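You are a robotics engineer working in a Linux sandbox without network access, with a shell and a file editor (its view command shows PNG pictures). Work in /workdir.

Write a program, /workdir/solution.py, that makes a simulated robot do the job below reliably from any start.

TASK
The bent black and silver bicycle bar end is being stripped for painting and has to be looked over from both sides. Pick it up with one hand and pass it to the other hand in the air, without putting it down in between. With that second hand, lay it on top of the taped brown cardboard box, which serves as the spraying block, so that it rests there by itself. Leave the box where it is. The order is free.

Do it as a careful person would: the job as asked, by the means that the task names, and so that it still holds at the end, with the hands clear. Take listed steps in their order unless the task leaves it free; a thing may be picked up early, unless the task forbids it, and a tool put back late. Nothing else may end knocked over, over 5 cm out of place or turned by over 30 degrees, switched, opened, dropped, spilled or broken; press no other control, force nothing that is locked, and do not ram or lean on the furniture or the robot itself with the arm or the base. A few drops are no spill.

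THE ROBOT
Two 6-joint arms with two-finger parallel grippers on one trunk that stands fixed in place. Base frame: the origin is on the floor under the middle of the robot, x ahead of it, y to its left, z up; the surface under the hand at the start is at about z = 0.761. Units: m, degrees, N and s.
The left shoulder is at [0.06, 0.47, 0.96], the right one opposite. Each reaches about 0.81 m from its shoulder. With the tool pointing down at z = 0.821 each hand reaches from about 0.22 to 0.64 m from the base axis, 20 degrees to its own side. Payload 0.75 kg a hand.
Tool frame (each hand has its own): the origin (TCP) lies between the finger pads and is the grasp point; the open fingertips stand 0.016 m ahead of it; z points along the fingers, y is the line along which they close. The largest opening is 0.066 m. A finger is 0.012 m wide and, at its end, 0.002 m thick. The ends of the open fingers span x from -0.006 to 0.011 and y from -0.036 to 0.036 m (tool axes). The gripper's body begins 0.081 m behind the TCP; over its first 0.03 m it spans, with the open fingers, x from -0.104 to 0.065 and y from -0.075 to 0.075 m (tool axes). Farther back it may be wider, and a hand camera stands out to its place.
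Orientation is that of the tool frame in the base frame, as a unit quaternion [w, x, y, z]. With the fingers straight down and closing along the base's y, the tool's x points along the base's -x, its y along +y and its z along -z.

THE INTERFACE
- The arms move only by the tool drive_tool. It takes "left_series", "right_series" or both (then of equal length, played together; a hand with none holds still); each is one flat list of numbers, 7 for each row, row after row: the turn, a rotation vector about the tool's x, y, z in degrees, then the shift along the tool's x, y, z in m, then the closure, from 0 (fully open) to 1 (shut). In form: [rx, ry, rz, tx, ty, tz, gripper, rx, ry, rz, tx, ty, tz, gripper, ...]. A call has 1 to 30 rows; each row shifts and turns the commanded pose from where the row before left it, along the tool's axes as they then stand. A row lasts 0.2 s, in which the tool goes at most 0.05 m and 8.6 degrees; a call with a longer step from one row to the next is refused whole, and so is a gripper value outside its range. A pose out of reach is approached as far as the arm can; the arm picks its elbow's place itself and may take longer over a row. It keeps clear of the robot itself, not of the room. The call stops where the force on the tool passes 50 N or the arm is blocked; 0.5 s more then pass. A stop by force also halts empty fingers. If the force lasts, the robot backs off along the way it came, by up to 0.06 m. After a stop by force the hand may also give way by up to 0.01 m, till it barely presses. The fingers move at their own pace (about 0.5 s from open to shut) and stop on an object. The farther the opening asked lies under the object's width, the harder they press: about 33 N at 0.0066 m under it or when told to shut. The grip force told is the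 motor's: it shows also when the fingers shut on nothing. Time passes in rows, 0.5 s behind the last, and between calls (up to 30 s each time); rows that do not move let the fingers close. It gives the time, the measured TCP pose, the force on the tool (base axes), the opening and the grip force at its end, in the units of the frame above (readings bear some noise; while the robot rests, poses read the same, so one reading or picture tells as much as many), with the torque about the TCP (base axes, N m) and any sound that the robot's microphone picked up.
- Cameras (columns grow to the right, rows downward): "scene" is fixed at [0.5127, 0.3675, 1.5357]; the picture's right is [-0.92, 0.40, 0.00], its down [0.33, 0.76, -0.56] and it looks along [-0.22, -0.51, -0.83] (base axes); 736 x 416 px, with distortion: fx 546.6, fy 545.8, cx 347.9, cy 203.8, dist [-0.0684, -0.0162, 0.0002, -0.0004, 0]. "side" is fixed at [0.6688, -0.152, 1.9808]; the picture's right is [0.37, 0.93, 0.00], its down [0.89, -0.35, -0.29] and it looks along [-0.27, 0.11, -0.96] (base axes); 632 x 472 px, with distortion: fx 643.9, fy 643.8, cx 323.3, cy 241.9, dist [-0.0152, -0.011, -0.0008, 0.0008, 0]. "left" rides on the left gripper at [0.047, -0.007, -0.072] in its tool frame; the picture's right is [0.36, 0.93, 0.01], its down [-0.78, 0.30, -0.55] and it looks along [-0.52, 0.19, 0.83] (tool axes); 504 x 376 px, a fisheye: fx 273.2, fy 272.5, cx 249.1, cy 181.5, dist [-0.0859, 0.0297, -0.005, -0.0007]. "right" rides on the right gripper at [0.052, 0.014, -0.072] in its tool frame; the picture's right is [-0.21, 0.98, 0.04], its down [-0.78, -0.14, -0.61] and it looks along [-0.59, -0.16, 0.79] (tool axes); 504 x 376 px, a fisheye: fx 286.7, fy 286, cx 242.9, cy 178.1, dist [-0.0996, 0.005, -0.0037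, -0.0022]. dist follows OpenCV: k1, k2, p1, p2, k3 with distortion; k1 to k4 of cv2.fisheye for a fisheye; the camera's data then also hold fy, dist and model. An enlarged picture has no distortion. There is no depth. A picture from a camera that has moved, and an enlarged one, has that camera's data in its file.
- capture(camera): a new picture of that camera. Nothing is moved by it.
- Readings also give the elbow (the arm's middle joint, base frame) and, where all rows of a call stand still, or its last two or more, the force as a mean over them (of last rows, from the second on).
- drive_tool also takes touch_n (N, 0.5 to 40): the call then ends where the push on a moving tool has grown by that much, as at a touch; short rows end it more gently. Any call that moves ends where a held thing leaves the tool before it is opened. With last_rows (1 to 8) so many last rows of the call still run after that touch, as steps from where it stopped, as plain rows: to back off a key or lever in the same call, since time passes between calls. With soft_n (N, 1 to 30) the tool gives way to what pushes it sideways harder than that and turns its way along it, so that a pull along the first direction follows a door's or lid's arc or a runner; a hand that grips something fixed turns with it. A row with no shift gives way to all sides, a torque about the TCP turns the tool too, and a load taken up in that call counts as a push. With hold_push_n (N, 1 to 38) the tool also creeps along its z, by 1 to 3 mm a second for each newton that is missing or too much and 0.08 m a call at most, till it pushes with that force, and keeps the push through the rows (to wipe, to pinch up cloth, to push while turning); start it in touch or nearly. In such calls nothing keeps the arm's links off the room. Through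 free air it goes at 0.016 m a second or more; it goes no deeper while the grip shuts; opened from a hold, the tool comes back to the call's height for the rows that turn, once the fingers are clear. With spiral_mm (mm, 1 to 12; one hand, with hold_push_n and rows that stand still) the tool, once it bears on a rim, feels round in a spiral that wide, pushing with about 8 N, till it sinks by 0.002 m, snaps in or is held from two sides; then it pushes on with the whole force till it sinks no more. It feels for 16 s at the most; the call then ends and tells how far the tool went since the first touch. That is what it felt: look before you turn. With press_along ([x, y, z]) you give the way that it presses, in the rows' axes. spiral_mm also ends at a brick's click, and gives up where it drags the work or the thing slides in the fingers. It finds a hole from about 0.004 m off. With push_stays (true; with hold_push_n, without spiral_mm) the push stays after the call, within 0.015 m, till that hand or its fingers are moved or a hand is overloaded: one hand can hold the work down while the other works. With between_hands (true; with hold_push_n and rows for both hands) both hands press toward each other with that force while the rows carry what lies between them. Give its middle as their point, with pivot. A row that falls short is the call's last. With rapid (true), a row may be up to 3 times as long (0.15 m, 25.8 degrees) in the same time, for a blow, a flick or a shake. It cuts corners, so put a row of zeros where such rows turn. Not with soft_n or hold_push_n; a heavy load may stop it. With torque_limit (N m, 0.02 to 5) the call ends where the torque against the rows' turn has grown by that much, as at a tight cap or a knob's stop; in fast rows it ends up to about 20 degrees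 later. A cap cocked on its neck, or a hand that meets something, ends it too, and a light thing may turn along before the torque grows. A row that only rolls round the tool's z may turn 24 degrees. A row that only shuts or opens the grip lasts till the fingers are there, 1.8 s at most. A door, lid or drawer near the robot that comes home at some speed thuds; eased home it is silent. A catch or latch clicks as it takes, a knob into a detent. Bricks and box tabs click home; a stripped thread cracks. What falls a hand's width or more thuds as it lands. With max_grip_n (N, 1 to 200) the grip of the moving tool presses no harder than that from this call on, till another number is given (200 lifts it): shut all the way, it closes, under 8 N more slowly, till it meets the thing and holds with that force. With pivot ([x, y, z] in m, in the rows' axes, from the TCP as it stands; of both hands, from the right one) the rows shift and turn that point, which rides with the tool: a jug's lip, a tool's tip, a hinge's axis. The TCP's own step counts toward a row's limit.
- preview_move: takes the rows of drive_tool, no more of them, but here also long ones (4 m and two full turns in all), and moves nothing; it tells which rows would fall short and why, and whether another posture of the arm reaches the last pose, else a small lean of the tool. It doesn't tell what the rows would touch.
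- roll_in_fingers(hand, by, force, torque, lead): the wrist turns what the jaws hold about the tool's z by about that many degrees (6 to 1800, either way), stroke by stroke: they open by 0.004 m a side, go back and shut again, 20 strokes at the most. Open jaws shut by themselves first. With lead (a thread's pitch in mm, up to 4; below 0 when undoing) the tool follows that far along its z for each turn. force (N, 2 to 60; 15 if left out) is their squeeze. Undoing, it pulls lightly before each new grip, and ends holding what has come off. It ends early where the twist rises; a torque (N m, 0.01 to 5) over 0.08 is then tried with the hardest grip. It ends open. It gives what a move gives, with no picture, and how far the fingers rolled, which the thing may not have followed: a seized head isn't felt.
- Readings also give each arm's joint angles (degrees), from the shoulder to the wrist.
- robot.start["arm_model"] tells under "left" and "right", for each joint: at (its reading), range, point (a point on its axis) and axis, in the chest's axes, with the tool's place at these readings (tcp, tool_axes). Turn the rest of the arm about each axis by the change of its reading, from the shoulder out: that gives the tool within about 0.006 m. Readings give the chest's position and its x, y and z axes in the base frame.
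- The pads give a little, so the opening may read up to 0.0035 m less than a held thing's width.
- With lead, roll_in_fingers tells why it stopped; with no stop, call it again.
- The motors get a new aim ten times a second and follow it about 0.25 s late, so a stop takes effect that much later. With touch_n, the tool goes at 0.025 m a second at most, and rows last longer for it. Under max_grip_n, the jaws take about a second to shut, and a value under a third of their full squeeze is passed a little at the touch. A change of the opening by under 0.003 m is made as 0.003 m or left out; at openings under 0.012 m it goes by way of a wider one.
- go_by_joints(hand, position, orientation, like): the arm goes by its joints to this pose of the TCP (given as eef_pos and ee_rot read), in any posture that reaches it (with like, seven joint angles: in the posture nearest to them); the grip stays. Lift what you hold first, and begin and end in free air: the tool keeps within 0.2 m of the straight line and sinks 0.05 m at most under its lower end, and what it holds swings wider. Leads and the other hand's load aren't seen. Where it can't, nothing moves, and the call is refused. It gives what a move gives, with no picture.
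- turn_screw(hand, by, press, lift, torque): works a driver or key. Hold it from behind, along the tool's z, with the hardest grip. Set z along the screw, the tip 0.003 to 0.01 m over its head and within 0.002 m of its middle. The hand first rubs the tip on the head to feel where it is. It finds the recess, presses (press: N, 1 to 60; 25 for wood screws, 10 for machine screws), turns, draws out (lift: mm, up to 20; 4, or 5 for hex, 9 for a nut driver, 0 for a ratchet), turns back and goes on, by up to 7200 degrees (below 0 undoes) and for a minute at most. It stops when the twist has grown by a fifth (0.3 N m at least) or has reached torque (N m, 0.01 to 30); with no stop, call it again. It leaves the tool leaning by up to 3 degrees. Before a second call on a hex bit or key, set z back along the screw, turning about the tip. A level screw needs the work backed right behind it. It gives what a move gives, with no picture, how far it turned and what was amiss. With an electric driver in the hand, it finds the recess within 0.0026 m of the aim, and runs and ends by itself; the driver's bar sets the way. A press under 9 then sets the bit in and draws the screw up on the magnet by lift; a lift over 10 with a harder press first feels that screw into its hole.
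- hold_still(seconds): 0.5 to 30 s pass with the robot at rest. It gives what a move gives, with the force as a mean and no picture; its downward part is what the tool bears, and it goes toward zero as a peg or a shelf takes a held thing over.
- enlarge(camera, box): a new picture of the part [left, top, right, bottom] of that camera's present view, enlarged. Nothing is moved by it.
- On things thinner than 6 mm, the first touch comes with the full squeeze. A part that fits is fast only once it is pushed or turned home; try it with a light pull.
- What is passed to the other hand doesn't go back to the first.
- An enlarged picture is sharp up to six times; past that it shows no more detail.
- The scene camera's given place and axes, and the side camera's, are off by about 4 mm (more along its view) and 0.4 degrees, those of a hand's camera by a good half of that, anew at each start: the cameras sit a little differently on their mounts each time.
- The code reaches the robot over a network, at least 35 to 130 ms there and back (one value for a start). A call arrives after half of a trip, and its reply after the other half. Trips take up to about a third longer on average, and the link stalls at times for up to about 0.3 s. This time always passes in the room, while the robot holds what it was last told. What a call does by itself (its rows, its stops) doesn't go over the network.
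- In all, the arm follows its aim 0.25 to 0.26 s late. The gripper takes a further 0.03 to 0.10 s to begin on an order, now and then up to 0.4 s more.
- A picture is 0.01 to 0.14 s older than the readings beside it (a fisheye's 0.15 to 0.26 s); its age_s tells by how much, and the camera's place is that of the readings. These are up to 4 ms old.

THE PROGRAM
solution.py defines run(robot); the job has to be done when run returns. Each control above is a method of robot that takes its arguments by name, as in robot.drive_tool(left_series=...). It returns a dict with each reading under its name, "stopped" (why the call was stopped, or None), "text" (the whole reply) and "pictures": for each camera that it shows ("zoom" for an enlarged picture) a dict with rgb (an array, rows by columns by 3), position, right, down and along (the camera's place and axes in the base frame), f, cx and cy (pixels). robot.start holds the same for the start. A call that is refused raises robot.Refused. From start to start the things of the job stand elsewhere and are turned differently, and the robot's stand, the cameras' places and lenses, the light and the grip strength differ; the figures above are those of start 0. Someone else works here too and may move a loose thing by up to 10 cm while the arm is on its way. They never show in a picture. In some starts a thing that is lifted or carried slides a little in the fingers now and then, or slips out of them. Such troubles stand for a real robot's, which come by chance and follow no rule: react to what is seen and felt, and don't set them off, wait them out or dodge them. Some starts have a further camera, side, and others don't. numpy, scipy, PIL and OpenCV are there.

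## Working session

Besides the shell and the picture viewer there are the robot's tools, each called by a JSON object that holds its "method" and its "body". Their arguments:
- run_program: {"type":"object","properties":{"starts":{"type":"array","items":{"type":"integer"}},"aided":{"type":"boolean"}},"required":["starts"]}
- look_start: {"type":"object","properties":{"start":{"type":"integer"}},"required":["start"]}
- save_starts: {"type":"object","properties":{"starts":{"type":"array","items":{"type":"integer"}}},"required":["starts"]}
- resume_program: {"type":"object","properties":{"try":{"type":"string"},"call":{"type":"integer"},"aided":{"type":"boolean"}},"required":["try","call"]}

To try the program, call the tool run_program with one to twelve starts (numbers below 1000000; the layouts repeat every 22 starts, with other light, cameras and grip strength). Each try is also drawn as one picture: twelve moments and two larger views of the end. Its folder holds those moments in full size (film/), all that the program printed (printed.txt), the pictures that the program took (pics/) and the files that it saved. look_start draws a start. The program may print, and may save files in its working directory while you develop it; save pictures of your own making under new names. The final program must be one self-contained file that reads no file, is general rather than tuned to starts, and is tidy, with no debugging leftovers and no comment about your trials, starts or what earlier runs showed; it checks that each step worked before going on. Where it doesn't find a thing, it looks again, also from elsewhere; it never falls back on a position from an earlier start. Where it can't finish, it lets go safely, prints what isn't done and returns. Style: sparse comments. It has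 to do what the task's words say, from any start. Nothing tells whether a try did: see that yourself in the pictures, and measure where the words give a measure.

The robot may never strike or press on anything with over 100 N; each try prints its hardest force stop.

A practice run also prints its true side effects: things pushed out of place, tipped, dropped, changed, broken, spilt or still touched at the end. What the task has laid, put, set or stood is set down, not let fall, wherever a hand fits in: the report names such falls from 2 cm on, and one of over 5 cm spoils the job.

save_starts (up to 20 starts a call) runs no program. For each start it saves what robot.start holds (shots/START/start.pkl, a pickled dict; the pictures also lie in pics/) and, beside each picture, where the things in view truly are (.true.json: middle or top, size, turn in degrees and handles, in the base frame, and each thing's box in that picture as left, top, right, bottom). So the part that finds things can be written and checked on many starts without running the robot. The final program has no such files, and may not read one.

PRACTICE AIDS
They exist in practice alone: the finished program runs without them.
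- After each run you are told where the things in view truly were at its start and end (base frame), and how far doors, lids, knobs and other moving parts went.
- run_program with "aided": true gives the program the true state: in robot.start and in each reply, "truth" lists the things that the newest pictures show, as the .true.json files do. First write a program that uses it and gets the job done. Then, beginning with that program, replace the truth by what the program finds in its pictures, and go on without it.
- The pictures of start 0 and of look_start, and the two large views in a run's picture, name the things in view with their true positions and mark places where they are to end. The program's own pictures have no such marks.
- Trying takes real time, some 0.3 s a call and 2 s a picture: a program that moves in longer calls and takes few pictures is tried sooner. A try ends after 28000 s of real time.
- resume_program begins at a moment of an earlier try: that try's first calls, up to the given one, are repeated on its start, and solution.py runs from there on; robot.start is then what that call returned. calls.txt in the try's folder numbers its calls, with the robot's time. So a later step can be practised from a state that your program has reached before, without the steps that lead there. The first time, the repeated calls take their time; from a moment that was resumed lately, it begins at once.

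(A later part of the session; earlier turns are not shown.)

View /workdir/dev/z.png

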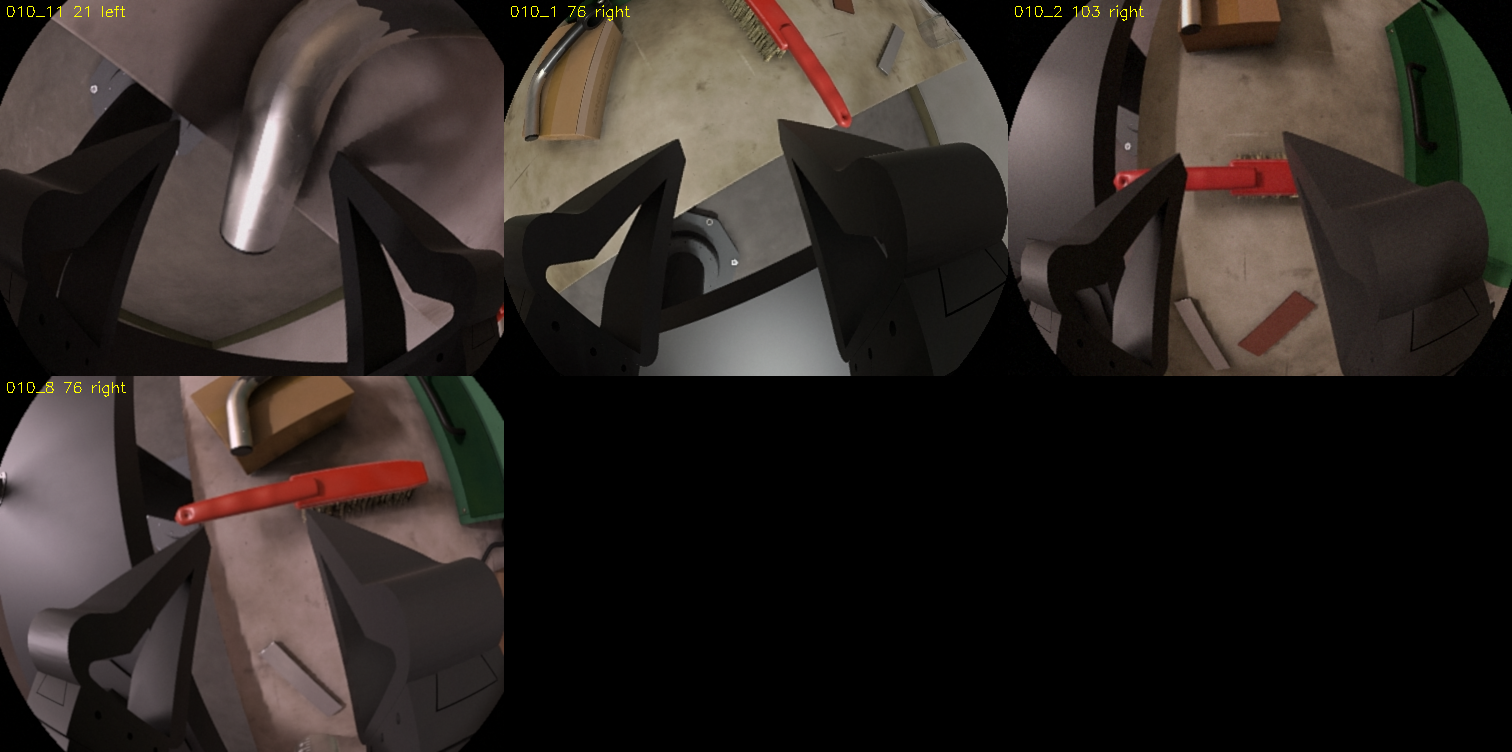

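```bash
cd /workdir && ls dev && cat dev/build.sh && cat dev/p_geom.py dev/p_view.py dev/p_fit.py
```

```text
build.sh
calls.py
clear.py
ed.py
left_a.png
lib.py
mont.py
p_aided.py
p_arm.py
p_exp.py
p_fit.py
p_geom.py
p_job.py
p_log.py
p_plan.py
p_view.py
rect0.py
scene_a.png
sheet.py
show.py
side_a.png
t_cal.py
t_dry.py
t_fit.py
t_front.py
t_glob.py
t_hand.py
t_mask.py
t_v.py
tab.py
z.png
cd /workdir/dev; cat p_geom.py p_view.py p_fit.py p_arm.py p_plan.py p_job.py $1 > ../solution.py; wc -l ../solution.py
from collections import namedtuple
from contextlib import suppress
from copy import copy
from functools import cached_property

import cv2
import numpy as np
from scipy.spatial.transform import Rotation

UP = np.array([0.0, 0.0, 1.0])
BENCH_Z = 0.761
WORK_AREA = (0.45, -0.03), (0.3, 0.58)
PLATFORM_X, PLATFORM_Z = 0.18, 0.833
CLUTTER = 0.035


# ---------------------------------------------------------------- geometry

def unit(v):
    v = np.asarray(v, float)
    return v / (np.linalg.norm(v, axis=-1, keepdims=True) + 1e-12)


def rot(v):
    return Rotation.from_rotvec(v).as_matrix()


def rotvec(R):
    return Rotation.from_matrix(R).as_rotvec()


def frame(R, p):
    T = np.eye(4)
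    T[:3, :3], T[:3, 3] = R, p
    return T


def shift(x=0.0, y=0.0, z=0.0):
    return frame(np.eye(3), [x, y, z])


def axes(x, z):
    z = unit(z)
    x = unit(x - z * np.dot(x, z))
    return np.column_stack([x, np.cross(z, x), z])


def heading(angle):
    return np.array([np.cos(angle), np.sin(angle), 0.0])


def apply(T, points):
    return np.asarray(points, float) @ T[:3, :3].T + T[:3, 3]


def inverse(T):
    return frame(T[:3, :3].T, -T[:3, :3].T @ T[:3, 3])


def nudge(twist, about):
    """The rigid motion that turns by twist[3:] about a point and shifts by twist[:3]."""
    R = rot(twist[3:6])
    return frame(R, about - R @ about + twist[:3])


def wrap(angle):
    return (angle + np.pi) % (2 * np.pi) - np.pi


# ----------------------------------------------------------------- pictures

# Sections of a finger: tool z, least and greatest tool x, least and greatest distance from the pad's plane.
FINGER = np.array([[0.019, -0.007, 0.007, -0.001, 0.003], [0.0, -0.012, 0.012, 0.0, 0.01],
                   [-0.02, -0.018, 0.017, 0.002, 0.018], [-0.038, -0.022, 0.030, 0.004, 0.029],
                   [-0.05, -0.024, 0.033, 0.006, 0.033], [-0.075, -0.026, 0.033, 0.009, 0.05]])


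def sample(image, pixels, outside=0.0):
    """Bilinear values at an array of pixels of any shape."""
    flat = pixels.reshape(-1, 2).astype(np.float32)
    padded = np.concatenate([flat, np.zeros((-len(flat) % 512, 2), np.float32)]).reshape(-1, 512, 2)
    values = cv2.remap(image, padded, None, cv2.INTER_LINEAR, borderValue=(outside,) * 4)
    return values.reshape(-1, *image.shape[2:])[:len(flat)].reshape(pixels.shape[:-1] + image.shape[2:])


def camera_pose(picture):
    return frame(axes(np.array(picture["right"]), picture["along"]), picture["position"])


class View:
    """A picture with its camera; for a hand camera also the tool pose, and the fingers masked out."""

    def __init__(self, name, picture, mount=None, gap=None, error=np.zeros(6)):
        self.name, self.picture = name, picture
        self.camera = camera_pose(picture)
        self.tool = None if mount is None else self.camera @ inverse(mount)
        self.pivot = (self.camera if mount is None else self.tool)[:3, 3]
        self.error = error
        self.doubt = np.diag(np.repeat([0.005, np.radians(0.45)] if mount is None else [0.004, np.radians(3.5)], 3) ** 2)
        self.rgb = np.asarray(picture["rgb"], np.float32)
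        self.log = cv2.GaussianBlur(np.log(self.rgb + 20.0), (0, 0), 0.8)
        self.height, self.width = self.rgb.shape[:2]
        free = np.zeros((self.height, self.width), np.uint8)
        free[3:-3, 3:-3] = 1
        if mount is not None:
            self.mask_hand(free, gap)
        self.free = free.astype(np.float32)

    def mask_hand(self, free, gap):
        steps = np.linspace(0, 1, 6)
        for side in (-1, 1):
            grid = [[[[low + (high - low) * u, side * (gap / 2 + inner + (outer - inner) * v), z] for v in steps]
                     for u in steps] for z, low, high, inner, outer in FINGER]
            pixels = np.round(self.project(apply(self.tool, grid))).astype(np.int32)
            for i, j, k in np.ndindex(len(FINGER) - 1, 5, 5):
                cv2.fillConvexPoly(free, cv2.convexHull(pixels[i:i + 2, j:j + 2, k:k + 2].reshape(-1, 2)), 0)
        rows, cols = np.indices(free.shape)
        radius = np.hypot(cols - self.picture["cx"], rows - self.picture["cy"]).astype(int)
        lit = np.bincount(radius.ravel(), (self.rgb.max(2) > 14).ravel()) / np.maximum(np.bincount(radius.ravel()), 1)
        free[radius > np.flatnonzero(np.r_[True, lit > 0.15]).max() - 7] = 0

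    def project(self, points):
        p = self.picture
        local = (points - self.camera[:3, 3]) @ self.camera[:3, :3]
        xy, z = local[..., :2], local[..., 2]
        r = np.linalg.norm(xy, axis=-1) + 1e-9
        if p.get("model") == "fisheye":
            angle = np.arctan2(r, z)
            square = np.minimum(angle, 1.3) ** 2
            xy = xy * (angle / r * np.polyval([*p["dist"][::-1], 1], square))[..., None]
        else:
            xy = xy / np.maximum(z, 1e-3)[..., None]
            if p.get("dist") is not None:
                k1, k2, p1, p2, k3 = p["dist"]
                x, y = np.moveaxis(np.clip(xy, -2, 2), -1, 0)
                square = np.minimum(x * x + y * y, 1.3)
                xy = xy * np.polyval([k3, k2, k1, 1], square)[..., None] + np.stack(
                    [2 * p1 * x * y + p2 * (square + 2 * x * x), p1 * (square + 2 * y * y) + 2 * p2 * x * y], -1)
        return np.clip(xy * [p["f"], p.get("fy", p["f"])] + [p["cx"], p["cy"]], -5000, 5000)

    def sees(self, points):
        return sample(self.free, self.project(points)) > 0.99

    def colours(self, points):
        return sample(self.log, self.project(points))[self.sees(points)]

    @cached_property
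    def bench_colour(self):
        """The commonest light tint in the work area."""
        plan = Plan(self, np.r_[WORK_AREA[0], BENCH_Z], (0.15, 0.5), 0.006)
        colours = plan.log[plan.free] if plan.free.sum() > 100 else self.log.reshape(-1, 3)
        colours = colours[colours[:, 2] >= np.percentile(colours[:, 2], 65)]
        return np.median(colours, axis=0)


# ------------------------------------------------------------------- shapes

def dot(a, b):
    return np.sum(a * b, axis=-1, keepdims=True)


def tube_sides(centres, tangents, radius, eye):
    """Points and outward normals where the lines of sight graze a tube."""
    to_eye = eye - centres
    to_eye = to_eye - tangents * dot(to_eye, tangents)
    lean = np.minimum(radius / np.linalg.norm(to_eye, axis=1, keepdims=True), 0.99)
    across = np.cross(tangents, unit(to_eye)) * np.sqrt(1 - lean ** 2)
    normals = np.vstack([lean * unit(to_eye) + across, lean * unit(to_eye) - across])
    along = np.broadcast_to(tangents, centres.shape)
    return np.vstack([centres, centres]) + radius * normals, np.vstack([along, along]), normals


def rim(centre, axis, radius, eye, count):
    """The part of a cylinder's end rim that lies on its outline."""
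    angles = np.arange(count)[:, None] * 2 * np.pi / count
    u = unit(np.cross(axis, [1.0, 0.0, 0.0]))
    radial = u * np.cos(angles) + np.cross(axis, u) * np.sin(angles)
    points = centre + radius * radial
    keep = (dot(eye - points, axis) * dot(eye - points, radial))[:, 0] < 0
    return points[keep], np.cross(axis, radial[keep]), unit(radial[keep] + axis)


class Bar:
    """The bar end. Origin in the clamp ring, x along the black tube, y to the side of the silver leg."""

    tube, ring, ring_half, lug, lug_half, lug_at = 0.0109, 0.0161, 0.0115, 0.0077, 0.009, -0.021
    corner, leg, bend, bend_radius = np.array([0.1113, 0.0, 0.0]), 0.076, np.radians(54.5), 0.043
    middle = np.array([0.065, 0.012, 0.0])
    feet = np.array([[0.0, 0.0, 0.0], corner, corner + 0.05 * heading(bend)])
    ends = np.array([[lug_at - lug, 0.0, 0.0], corner, corner + leg * heading(bend)])
    sizes = [np.full(3, s) for s in (0.95, 1.0, 1.05)]

    @classmethod
    def spine(cls):
        lead = cls.bend_radius * np.tan(cls.bend / 2)
        start, arc = cls.corner[0] - lead, cls.bend_radius * cls.bend
        s = np.linspace(0.02, start + arc + cls.leg - lead - 0.003, 42)[:, None]
        angle = np.clip((s - start) / cls.bend_radius, 0, cls.bend)
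        tangents = np.hstack([np.cos(angle), np.sin(angle), 0 * s])
        centres = np.hstack([start + cls.bend_radius * np.sin(angle), cls.bend_radius * (1 - np.cos(angle)), 0 * s])
        return centres + tangents * (s - start - angle * cls.bend_radius), tangents

    @classmethod
    def depth(cls, points):
        """How far the points lie inside the part."""
        x, y, z = np.moveaxis(points, -1, 0)
        u = (points - cls.corner) @ heading(cls.bend)
        v = (points - cls.corner) @ heading(cls.bend + np.pi / 2)
        return np.max([np.minimum(cls.tube - np.hypot(y, z), np.minimum(x, 0.095 - x)),
                       np.minimum(cls.tube - np.hypot(v, z), np.minimum(u - 0.02, cls.leg - u)),
                       np.minimum(cls.ring - np.hypot(x, z), cls.ring_half - np.abs(y)),
                       np.minimum(cls.lug - np.hypot(x - cls.lug_at, y), cls.lug_half - np.abs(z))], axis=0)

    @classmethod
    def outline(cls, eye):
        """Outline points seen from the eye, their tangents and normals, and whether they are black."""
        y, out = np.array([0.0, 1.0, 0.0]), heading(cls.bend)
        lug, tip = np.array([cls.lug_at, 0, 0]), cls.corner + cls.leg * out
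        parts = [tube_sides(*cls.spine(), cls.tube, eye),
                 tube_sides(np.linspace(-0.011, 0.011, 8)[:, None] * y, y, cls.ring, eye),
                 tube_sides(lug + np.array([[-0.004], [0.004]]) * UP, UP, cls.lug, eye),
                 rim(tip, out, cls.tube, eye, 20)]
        for side in (-1, 1):
            parts += [rim(side * cls.ring_half * y, side * y, cls.ring, eye, 24),
                      rim(lug + side * cls.lug_half * UP, side * UP, cls.lug, eye, 18)]
        points, tangents, normals = (np.vstack(p) for p in zip(*parts))
        rays = points + unit(eye - points) * np.linspace(-0.04, 0.04, 33)[:, None, None]
        keep = cls.depth(rays).max(0) < 0.0005
        black = (points[:, 0] < 0.088) | ((points - tip) @ out > -0.001)
        return points[keep], tangents[keep], normals[keep], black[keep]

    @classmethod
    def lying(cls, point, yaw, face, surface):
        """Its pose at rest with the middle of the black part over the point; face is 1 or -1."""
        R = axes(heading(yaw), face * UP) @ rot(face * np.radians([2.2, 2.9, 0.0]))
        return frame(R, np.r_[point[:2], surface + cls.ring] - 0.033 * heading(yaw))

    @classmethod
    def likeness(cls, view, pose):
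        """From 0 to 1: is the tube dark, and the leg and the surroundings lighter?"""
        s = np.linspace(0, 1, 12)[:, None]
        y = np.array([0.0, 1.0, 0.0])
        black = np.vstack([s * [0.09, 0, 0] + [-0.01, d, 0] for d in (-0.007, -0.003, 0.003, 0.007)])
        leg = np.vstack([cls.corner + (0.02 + 0.045 * s) * heading(cls.bend) + d * y for d in (-0.008, 0, 0.008)])
        levels = []
        for points, rank in ((black, 35), (leg, 50), (np.vstack([black + 0.03 * y, black - 0.03 * y]), 60)):
            values = view.colours(apply(pose, points))
            levels.append(np.percentile(values.mean(1), rank) if len(values) > 8 else np.nan)
        return float(np.prod(np.nan_to_num(np.clip((np.array(levels[1:]) - levels[0]) / [0.3, 0.4], 0, 1), nan=1.0)))

    @staticmethod
    def candidates(view, surface, count=3):
        """Poses to try at the most striking dark strips of a picture."""
        plan = Plan(view, np.r_[WORK_AREA[0], surface + 0.013], WORK_AREA[1], 0.003)
        grey = np.minimum(plan.log.mean(2), np.percentile(plan.log.mean(2)[plan.free], 75))
        rows, cols = (np.indices((61, 61)) - 30) * plan.cell
        yaws, responses = np.radians(np.arange(0, 180, 7.5)), []
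        for yaw in yaws:
            u, v = cols * np.cos(yaw) + rows * np.sin(yaw), rows * np.cos(yaw) - cols * np.sin(yaw)
            strip, left, right = (plan.mean(grey, (np.abs(u) < 0.058) & (np.abs(v - d) < 0.009)) for d in (0, -0.03, 0.03))
            responses.append(np.nan_to_num(np.minimum(left, right) - strip))
        for row, col in plan.peaks(np.max(responses, axis=0), count, 0.12):
            yaw = yaws[np.argmax([r[row, col] for r in responses])]
            for turn in (0, np.pi):
                for face in (1, -1):
                    yield Bar.lying(plan.points[row, col], yaw + turn, face, surface), 15


class Box:
    """The carton at its usual size. Origin in the middle of its top, x along the tape."""

    size = np.array([0.157, 0.108, 0.07])
    middle = np.zeros(3)
    sizes = [np.array([a, b, 1.0]) for a in (0.93, 0.965, 1.0, 1.035, 1.07) for b in (0.93, 0.975, 1.02, 1.065)]

    @classmethod
    def outline(cls, eye):
        centre, basis = -cls.size * UP / 2, np.eye(3)
        parts = []
        for along, a, b in ((0, 1, 2), (1, 0, 2), (2, 0, 1)):
            run = np.linspace(-0.46, 0.46, int(cls.size[along] / 0.006))[:, None] * cls.size[along] * basis[along]
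            for first in (-basis[a], basis[a]):
                for second in (-basis[b], basis[b]):
                    middle = centre + (first + second) * cls.size / 2
                    if max(unit(eye - middle) @ first, unit(eye - middle) @ second) > 0.12:
                        points = middle + run[::1 if second[2] > 0 else 2]
                        parts.append([points, *(np.tile(v, (len(points), 1)) for v in (basis[along], first + second))])
        points, tangents, normals = (np.vstack(p) for p in zip(*parts))
        return points, tangents, normals, np.zeros(len(points), bool)

    @staticmethod
    def brown(colours, bench):
        red, green, blue = np.moveaxis(colours - bench, -1, 0)
        return (red - blue > 0.17) & (green - blue > 0.06) & (red - green > 0.04) & (red - green < 0.6) & (red > -0.9)

    @classmethod
    def likeness(cls, view, pose):
        """From 0 to 1: is the top brown, and the bench round it not?"""
        grid = np.stack(np.meshgrid(np.linspace(-1, 1, 21), np.linspace(-1, 1, 21), [0.0]), -1).reshape(-1, 3)
        out = np.abs(grid).max(1)
        top = view.colours(apply(pose, grid[out < 0.45] * cls.size))
        around = view.colours(apply(pose, (grid[out > 0.85] - UP / 2) * cls.size))
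        if len(top) < 8 or len(around) < 8:
            return 0.0
        inside, outside = (cls.brown(c, view.bench_colour).mean() for c in (top, around))
        return float(np.clip((inside - outside) / 0.55, 0, 1))

    @staticmethod
    def candidates(view, surface, count=2):
        """Poses to try at the largest brown patches of a picture."""
        plan = Plan(view, np.r_[WORK_AREA[0], surface + Box.size[2]], WORK_AREA[1], 0.004)
        brown = Box.brown(cv2.GaussianBlur(plan.log, (0, 0), 1.0), view.bench_colour).astype(np.float32)
        radius = np.hypot(*(np.indices((81, 81)) - 40)) * plan.cell
        response = plan.mean(brown, radius < 0.07) - 0.7 * np.nan_to_num(plan.mean(brown, np.abs(radius - 0.145) < 0.015))
        for row, col in plan.peaks(np.nan_to_num(response), count, 0.3):
            point = plan.points[row, col]
            slant = (point - view.camera[:3, 3]) / (view.camera[2, 3] - point[2]) * [1, 1, 0]
            yield frame(np.eye(3), point + slant * Box.size[2] / 2), 90


# ------------------------------------------------------------------ finding

class Plan:
    """A picture redrawn on a level plane, with columns along x and rows along y."""

    def __init__(self, view, centre, half, cell):
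        nx, ny = (int(h / cell) for h in half)
        self.cell = cell
        self.points = centre + cell * np.stack(np.meshgrid(np.arange(-nx, nx + 1), np.arange(-ny, ny + 1), [0]), -1)[:, :, 0]
        pixels = view.project(self.points)
        shrink = cell * view.picture["f"] / np.linalg.norm(centre - view.camera[:3, 3])
        self.log = sample(cv2.GaussianBlur(view.log, (0, 0), 0.1 + 0.35 * shrink), pixels)
        self.free = sample(view.free, pixels) > 0.99

    def mean(self, values, window):
        window = (window / window.sum()).astype(np.float32)
        share = cv2.filter2D(self.free.astype(np.float32), -1, window, borderType=cv2.BORDER_CONSTANT)
        total = cv2.filter2D((values * self.free).astype(np.float32), -1, window, borderType=cv2.BORDER_CONSTANT)
        return np.where(share > 0.55, total / np.maximum(share, 0.1), np.nan)

    def peaks(self, response, count, least):
        for _ in range(count):
            row, col = np.unravel_index(np.argmax(response), response.shape)
            if response[row, col] < least:
                return
            yield row, col
            response = np.where(np.linalg.norm(self.points - self.points[row, col], axis=2) < 0.06, 0, response)


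def edge_strength(slope, black):
    """From 0 to 1, out of the outward slope of the log colours; black parts must get lighter outward."""
    light = slope.mean(-1)
    tint = 1.5 * np.linalg.norm(slope - light[..., None], axis=-1)
    size = np.where(black, 0.5 * np.maximum(light, -0.3 * light), np.hypot(light, tint))
    return size ** 2 / (size ** 2 + 0.035 ** 2)


def matches(view, shape, pose, reach, turn, count):
    """Slide and turn the shape's outline over the picture; the best distinct poses, with their sizes."""
    eye, centre = view.camera[:3, 3], apply(pose, shape.middle)
    plan = Plan(view, centre, (reach + 0.16,) * 2, 0.002)
    inner = cv2.erode(plan.free.astype(np.uint8), np.ones((3, 3), np.uint8)) > 0
    dy, dx = np.gradient(plan.log, axis=(0, 1))
    maps = [[cv2.GaussianBlur(np.where(inner, edge_strength(0.6 * (dx * c + dy * s), black), 0.2).astype(np.float32), (0, 0), 0.9)
             for c, s, _ in map(heading, np.arange(16) * np.pi / 8)] for black in (False, True)]
    n, mid = int(reach / plan.cell), len(inner) // 2
    far = 0.04 * np.sum((np.indices((2 * n + 1,) * 2) / n - 1) ** 2, axis=0)

    def cast(points):
        return (eye + (points - eye) * (centre[2] - eye[2]) / (points[:, 2:] - eye[2]) - centre)[:, :2] / plan.cell

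    found = []
    for yaw in np.radians(np.arange(-turn, turn + 1, 3)):
        turned = nudge(np.r_[0, 0, 0, 0, 0, yaw], centre) @ pose
        points, tangents, normals, black = shape.outline(apply(inverse(turned), eye))
        outward = outward_directions(lambda p: cast(apply(turned, p)), points, tangents, normals)
        bins = np.round(np.arctan2(outward[:, 1], outward[:, 0]) * 8 / np.pi).astype(int) % 16
        for size in shape.sizes:
            sized = turned @ shift(*(shape.middle * (1 - size)))
            cells = np.clip(np.round(cast(apply(sized, points * size))), n - mid, mid - n).astype(int) + mid
            total = sum(maps[int(b)][k][y - n:y + n + 1, x - n:x + n + 1] for (x, y), k, b in zip(cells, bins, black))
            total = total / len(points) - far
            crests = (total == cv2.dilate(total, None)) & (total > 0.8 * total.max())
            found += [(total[row, col], shift((col - n) * plan.cell, (row - n) * plan.cell) @ sized, size)
                      for row, col in np.argwhere(crests)]
    kept = []
    for _, pose, size in sorted(found, key=lambda f: -f[0])[:200]:
        marks = apply(pose, np.diag([0.12, 0.05, 0.0]) * size)
        if len(kept) < count and all(np.abs(marks - other).max() > 0.005 for other in kept):
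            kept.append(marks)
            yield pose, size


def outward_directions(project, points, tangents, normals):
    pixels = project(points)
    across = unit((project(points + 0.001 * tangents) - pixels)[:, ::-1] * [1, -1])
    return across * np.where(dot(across, project(points + 0.001 * normals) - pixels) < 0, -1, 1)


def lever(arm):
    """How a point at this arm from the pivot moves with a shift and a small turn."""
    arm = np.asarray(arm)[..., None, :]
    turn = np.swapaxes(np.cross(np.eye(3), arm), -1, -2)
    return np.concatenate([np.broadcast_to(np.eye(3), turn.shape), turn], axis=-1)


Fit = namedtuple("Fit", "score share x pull information")


class Belief:
    """Where a shape is. The covariance is of its middle's shift, its turn and its stretch along its axes."""

    def __init__(self, shape, pose, metres, degrees, size=(1.0, 1.0, 1.0)):
        self.shape, self.pose, self.size = shape, pose, np.array(size)
        self.cov = np.diag(np.r_[np.broadcast_to(metres, 3), np.radians(np.broadcast_to(degrees, 3)), 0, 0, 0] ** 2)
        self.cov[6:, 6:] = 0.01 ** 2 if shape is Bar else 0.04 ** 2 * np.eye(3)
        self.scores, self.errors = {}, {}

    @property
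    def score(self):
        return sum(self.scores.values())

    @property
    def sure(self):
        return sum(sorted(self.scores.values())[-2:]) > 1.2

    @property
    def middle(self):
        return apply(self.pose, self.shape.middle)

    def loosen(self):
        """Allow for the thing having been moved on its surface."""
        self.cov = self.cov + np.diag([0.03, 0.03, 0, 0, 0, 0.25, 0, 0, 0]) ** 2

    def moved(self, x):
        return nudge(x, self.middle) @ self.pose, self.size + x[6:]

    def measure(self, view, x, tolerance):
        """Offsets in pixels from the outline to the nearest clear edges, their weights and their Jacobian."""
        pose, size = self.moved(x)
        points, tangents, normals, black = self.shape.outline(apply(inverse(pose), view.camera[:3, 3]))
        points = points * size
        world = apply(pose, points)
        pixels = view.project(world)
        outward = outward_directions(lambda p: view.project(apply(pose, p)), points, tangents, normals)
        gain = np.hstack([dot(view.project(world + 1e-4 * e) - pixels, outward) / 1e-4 for e in np.eye(3)])
        scale = np.linalg.norm(gain, axis=1, keepdims=True)
        width = np.maximum(tolerance * scale, 1.2)
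        span = int(min(3 * np.median(width), 40)) + 6
        offsets = np.arange(-span, span + 0.1, 0.5)
        sideways = outward[:, ::-1] * [1, -1] * np.clip(0.001 * scale, 1, 3)
        lines = pixels[:, None] + offsets[:, None] * outward[:, None]
        profile = np.mean([sample(view.log, lines + k * sideways[:, None]) for k in (-1, -0.5, 0, 0.5, 1)], axis=0)
        slope = np.gradient(profile, 0.5, axis=1)
        steep = np.linalg.norm(slope, axis=2)
        crest = (steep >= np.roll(steep, 1, 1)) & (steep >= np.roll(steep, -1, 1))
        sharp = 1 - np.minimum(np.roll(steep, 7, 1), np.roll(steep, -7, 1)) / (steep + 1e-6)
        strength = edge_strength(slope * np.clip(sharp, 0, 1)[..., None], black[:, None])
        merit = strength * crest * (sample(view.free, lines) > 0.99) * np.exp(-0.5 * (offsets / width) ** 2)
        seen = view.sees(world)
        jacobian = np.hstack([np.einsum("ni,nij->nj", gain, lever(world - apply(pose, self.shape.middle))),
                              (gain @ pose[:3, :3]) * points])
        return offsets[merit.argmax(1)][seen], merit.max(1)[seen], width[seen, 0], jacobian[seen], seen.mean()

    def refine(self, view, x, mean, prior, tolerances=(0.003, 0.0025, 0.002, 0.002, 0.0015, 0.001, 0.001)):
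        for tolerance in tolerances:
            offsets, merit, width, jacobian, share = self.measure(view, x, tolerance)
            if share < 0.15:
                return Fit(-1.0, 0.0, x, None, None)
            weighted = jacobian.T * merit / width ** 2
            information = weighted @ jacobian
            pull = np.linalg.solve(np.eye(9) + information @ prior, weighted @ offsets + information @ (x - mean))
            x = mean + prior @ pull
        return Fit(merit.mean() - 0.002 * pull @ prior @ pull, share, x, pull, information)

    def update(self, view, reach=0.03, turn=12, least=0.4, tries=5, colour=1.0):
        """Fit the shape to a picture and, if it is there, take that in. Also gives the camera's error."""
        if view.sees(apply(self.pose, self.shape.outline(UP)[0])).mean() < 0.1:
            return False
        link = np.zeros((9, 6))
        link[:3], link[3:6, 3:] = lever(self.middle - view.pivot), np.eye(3)
        mean, prior = link @ view.error, self.cov + link @ view.doubt @ link.T
        starts = [np.r_[apply(pose, self.shape.middle) - self.middle, rotvec(pose[:3, :3] @ self.pose[:3, :3].T), size - self.size]
                  for pose, size in matches(view, self.shape, self.moved(mean)[0], reach, turn, tries)]
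        fit = max((self.refine(view, x, mean, prior) for x in starts + [mean]), key=lambda f: f.score)
        if not fit.share:
            return False
        # Glints and shadows make false edges, so shake the best fit to see whether a better one lies near.
        spread = np.linalg.solve(np.eye(9) + prior @ fit.information / 400, prior)
        for shake in np.random.default_rng(0).multivariate_normal(np.zeros(9), spread, tries, check_valid="ignore"):
            fit = max(fit, *(self.refine(view, fit.x + s, mean, prior) for s in (shake, -shake)), key=lambda f: f.score)
        score = fit.score * (1 - colour * (1 - self.shape.likeness(view, self.moved(fit.x)[0])))
        self.last = (fit.x, score, fit.share, fit.pull @ prior @ fit.pull, self.moved(fit.x))
        if score < least:
            return False
        self.pose, self.size = self.moved(self.cov @ fit.pull)
        self.cov = self.cov - self.cov @ np.linalg.solve(np.eye(9) + fit.information @ prior, fit.information) @ self.cov
        self.errors[view.name] = view.error + view.doubt @ link.T @ fit.pull
        self.scores[view.name] = score * fit.share ** 0.5
        return True


def search(shape, views, surface, lean=0.7):
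    """The likeliest place of a shape that rests on a surface, leaning by about so many degrees; or None."""
    best = None
    for view in views:
        found = []
        for guess, turn in shape.candidates(view, surface):
            for pose, _ in matches(view, shape, guess, 0.04, turn, 1 + turn // 90):
                belief = Belief(shape, pose, (0.03, 0.03, 0.007 + 0.001 * lean), (lean, lean, 20))
                if belief.update(view, 0.008, 3, least=0.35, tries=1):
                    found.append(belief)
        for belief in sorted(found, key=lambda b: -b.score)[:3]:
            for other in views:
                if other is not view:
                    belief.update(other, 0.04, tries=2)
            if best is None or belief.score > best.score:
                best = belief
        if best and best.sure:
            break
    return best if best and best.score > 0.5 else None
```

```bash
cd /workdir && cat dev/p_arm.py dev/p_plan.py
```

```text
# --------------------------------------------------------------------- arms

class Mishap(Exception):
    """A step didn't work, and may be tried again."""


class Arm:
    """One arm: its kinematics, its commanded pose, its camera and its moves."""

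    def __init__(self, job, name):
        self.job, self.name = job, name
        self.side = 1 if name == "left" else -1
        model = job.state["arm_model"][name]
        self.used = [i for i, a in enumerate(model["axis"]) if np.linalg.norm(a) > 0.5]
        self.at = np.radians(model["at"])[self.used]
        self.range = np.radians(model["range"])[self.used]
        self.points = np.array(model["point"])[self.used] + job.state["chest position"]
        self.axes = unit(np.array(model["axis"])[self.used])
        self.tool = frame(axes(np.array(model["tool_axes"][0]), model["tool_axes"][2]),
                          np.add(model["tcp"], job.state["chest position"]))
        self.mount = inverse(self.pose) @ camera_pose(job.state["pictures"][name])
        self.aim = self.pose
        self.closure = 0.0
        self.error = np.zeros(6)  # shift and turn from the hand's true pose to its reading
        self.held = None  # the bar end's pose in the tool frame

    @property
    def pose(self):
        w, x, y, z = self.job.state[self.name + "_ee_rot"]
        return frame(Rotation.from_quat([x, y, z, w]).as_matrix(), self.job.state[self.name + "_eef_pos"])

    @property
    def true_pose(self):
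        return nudge(-self.error, self.pose[:3, 3]) @ self.pose

    @property
    def joints(self):
        return np.radians(self.job.state[self.name + "_joint angles"])[self.used]

    @property
    def gap(self):
        return self.job.state[self.name + "_finger_gap"]

    @property
    def holds(self):
        return self.held is not None and self.gap > Bar.tube

    def as_read(self, pose):
        return nudge(self.error, pose[:3, 3]) @ pose

    def view(self, picture=None):
        if picture is None:
            self.job.call("hold_still", seconds=0.5)
            picture = self.job.call("capture", camera=self.name)["pictures"][self.name]
        return View(self.name, picture, self.mount, self.gap, self.error)

    def solve(self, goal, q):
        """Joint angles near q that reach the goal, whatever their limits; None if there are none."""
        for _ in range(25):
            T, pivots, directions = np.eye(4), [], []
            for p, a, R in zip(self.points, self.axes, rot(self.axes * (q - self.at)[:, None])):
                pivots.append(apply(T, p))
                directions.append(T[:3, :3] @ a)
                T = T @ frame(R, p - R @ p)
            T = T @ self.tool
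            error = np.r_[goal[:3, 3] - T[:3, 3], rotvec(goal[:3, :3] @ T[:3, :3].T)]
            if np.abs(error).max() < 3e-4:
                return q
            J = np.hstack([np.cross(directions, T[:3, 3] - np.array(pivots)), directions]).T
            step = np.linalg.solve(J.T @ J + 1e-5 * np.eye(6), J.T @ error)
            q = q + step * min(1.0, 0.3 / np.abs(step).max())
        return None

    def leeway(self, q):
        return min((q - self.range[:, 0]).min(), (self.range[:, 1] - q).min())

    def route(self, stops, stride=0.025, turn=7.0):
        """Poses on straight lines through the stops, turning about the vertical whichever way the wrist allows,
        and the last joint angles; None for both if the arm can't follow."""
        route, q = [self.aim], self.joints
        for goal in stops:
            start = route[-1]
            change, way = goal[:3, :3] @ start[:3, :3].T, goal[:3, 3] - start[:3, 3]
            short = np.arctan2(change[1, 0] - change[0, 1], change[0, 0] + change[1, 1])
            lean = rotvec(rot(-short * UP) @ change)
            for yaw in (short, short - np.copysign(2 * np.pi, short)):
                n = int(max(np.linalg.norm(way) / stride, np.degrees(np.hypot(np.linalg.norm(lean), yaw)) / turn)) + 1
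                poses, joints = [], q
                for t in np.arange(1, n + 1) / n:
                    poses.append(frame(rot(t * yaw * UP) @ rot(t * lean) @ start[:3, :3], start[:3, 3] + t * way))
                    joints = self.solve(poses[-1], joints)
                    if joints is None or self.leeway(joints) < 0:
                        break
                else:
                    route, q = route + poses, joints
                    break
            else:
                return None, None
        return route, q

    def overreach(self, goal):
        """By how much the wrist would lie beyond an easy reach, and the way from it to the shoulder."""
        back = self.points[1] - apply(goal @ inverse(self.tool), self.points[4])
        span = np.linalg.norm(self.points[[1, 4]] - self.points[2], axis=1).sum()
        return np.linalg.norm(back) - (span - 0.02), unit(back * [1, 1, 0])

    def within_reach(self, goal):
        excess, back = self.overreach(goal)
        return self.within_roll(shift(*(max(excess, 0) * back)) @ goal)

    def within_roll(self, goal):
        """The goal, turned a little if it lies in the gap between the wrist's two roll limits."""
        q = self.solve(goal, self.joints)
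        if q is None:
            return goal
        limit = self.range[5, 1] - np.radians(5)
        roll = q[5] if abs(q[5]) < limit + np.radians(16) and abs(q[5] - self.joints[5]) < 0.5 else wrap(q[5])
        excess = (roll - np.clip(roll, -limit, limit)) * np.sign(self.axes[5] @ self.tool[:3, 2])
        return goal @ frame(rot(-excess * UP), [0, 0, 0])

    def drive(self, rows):
        series = [float(v) for row in rows for v in (*row, self.closure)]
        return self.job.call("drive_tool", **{self.name + "_series": series})

    def follow(self, route):
        for i in range(0, len(route) - 1, 30):
            part = route[i:i + 31]
            steps = [inverse(a) @ b for a, b in zip(part, part[1:])]
            self.aim = part[-1]
            reply = self.drive([(*np.degrees(rotvec(s[:3, :3])), *s[:3, 3]) for s in steps])
            if reply["stopped"] or "out of reach" in reply["text"]:
                self.aim = self.pose
                raise Mishap(f"the {self.name} hand stopped: {reply['stopped'] or 'out of reach'}")

    def move(self, *stops, stride=0.025):
        route, _ = self.route(stops, stride)
        if route is None:
            raise Mishap(f"the {self.name} hand can't reach {np.round(stops[-1][:3, 3], 3)}")
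        self.follow(route)

    def step(self, goal):
        """Move slowly by what the reading lacks to the goal, which takes up the sag and lag of the joints."""
        now = self.pose
        lag = np.clip(rotvec(self.aim[:3, :3] @ now[:3, :3].T), -0.05, 0.05)
        self.move(frame(rot(lag) @ goal[:3, :3], self.aim[:3, 3] + goal[:3, 3] - now[:3, 3]), stride=0.007)

    def settle(self, goal, tolerance=0.003):
        for _ in range(4):
            if (np.abs(goal[:3, 3] - self.pose[:3, 3]) < tolerance).all():
                break
            self.step(goal)

    def touch_down(self, goal, beyond):
        """Sink till the hand bears on something, or is that far beyond the goal. Gives the place of the touch."""
        self.settle(shift(z=0.024) @ goal, (0.004, 0.004, 0.008))
        places = [self.pose[:3, 3]] * 2
        while places[-1][2] > goal[2, 3] - beyond and len(places) < 32:
            self.move(shift(z=-0.003) @ self.aim)
            places.append(self.pose[:3, 3])
            before, last = -np.diff(np.array(places)[-3:, 2])
            push = self.job.state[self.name + "_contact_force"][2]
            near = places[-1][2] < goal[2, 3] + 0.012
            if last < 0.0013 and (near and push > 8 or before < 0.0013 and push > 11 or push > 16):
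                self.move(shift(z=0.009) @ self.aim)
                return np.r_[places[-2][:2], places[-1][2]]
        return None

    def lift_off(self, touch):
        """Ease off till the fingertips are just free, so that they drag nothing as they open."""
        for _ in range(12):
            lack = touch + 0.0025 * UP - self.pose[:3, 3]
            if lack[2] < 0:
                break
            self.move(shift(*np.clip(lack[:2], -0.003, 0.003), 0.004) @ self.aim)

    def grip(self, closure):
        self.closure = closure
        self.drive([np.zeros(6)] * 3)

    def take(self, grasp):
        self.grip(1.0)
        if abs(self.gap - 2 * Bar.tube) > 0.006:
            raise Mishap(f"the {self.name} hand didn't get hold of the bar end")
        self.held = inverse(grasp.pose)

    def let_go(self, closure=0.2):
        self.held = None
        if self.closure > 0.5:
            self.grip(closure)


# ------------------------------------------------------------------- grasps

# Boxes round a hand, in its tool frame: plate, wrist, bracket, camera, finger roots.
HAND = np.array([[(-0.03, -0.075, -0.11), (0.03, 0.075, -0.081)], [(-0.035, -0.035, -0.23), (0.035, 0.035, -0.11)],
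                 [(-0.108, -0.025, -0.14), (-0.03, 0.025, -0.081)], [(0.03, -0.028, -0.1), (0.065, 0.028, -0.066)],
                 [(-0.025, -0.053, -0.081), (0.03, 0.053, -0.035)]])
HAND_POINTS = np.vstack([low + (high - low) * np.array(list(np.ndindex(3, 4, 3))) / [2, 3, 2] for low, high in HAND])

Grasp = namedtuple("Grasp", "end pitch roll pose")


def outside(points, low, high):
    """Signed distances of points from a box."""
    d = np.maximum(low - points, points - high)
    return np.linalg.norm(np.maximum(d, 0), axis=-1) + np.minimum(d.max(-1), 0)


def hands_apart(a, b):
    return min(outside(apply(T, HAND_POINTS)[:, None], HAND[:, 0], HAND[:, 1]).min() for T in (inverse(a) @ b, inverse(b) @ a))


def shortfall(values, wanted, scale):
    return float(np.sum((np.maximum(wanted - values, 0) / scale) ** 2))


def grasps(face, pitches, rolls):
    """Tool poses in the bar's frame, from above. Each hand leans out over its own end, so two fit side by side."""
    leg = heading(Bar.bend)
    for end, place, inward in (("ring", 0.035 * heading(0), heading(0)), ("leg", Bar.corner + 0.046 * leg, -leg)):
        for pitch in pitches:
            for roll in rolls:
                R = axes(inward, -face * UP) @ rot(np.radians([roll, 0, 0])) @ rot(np.radians([0, pitch, 0]))
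                yield Grasp(end, pitch, roll, frame(R, place))
```

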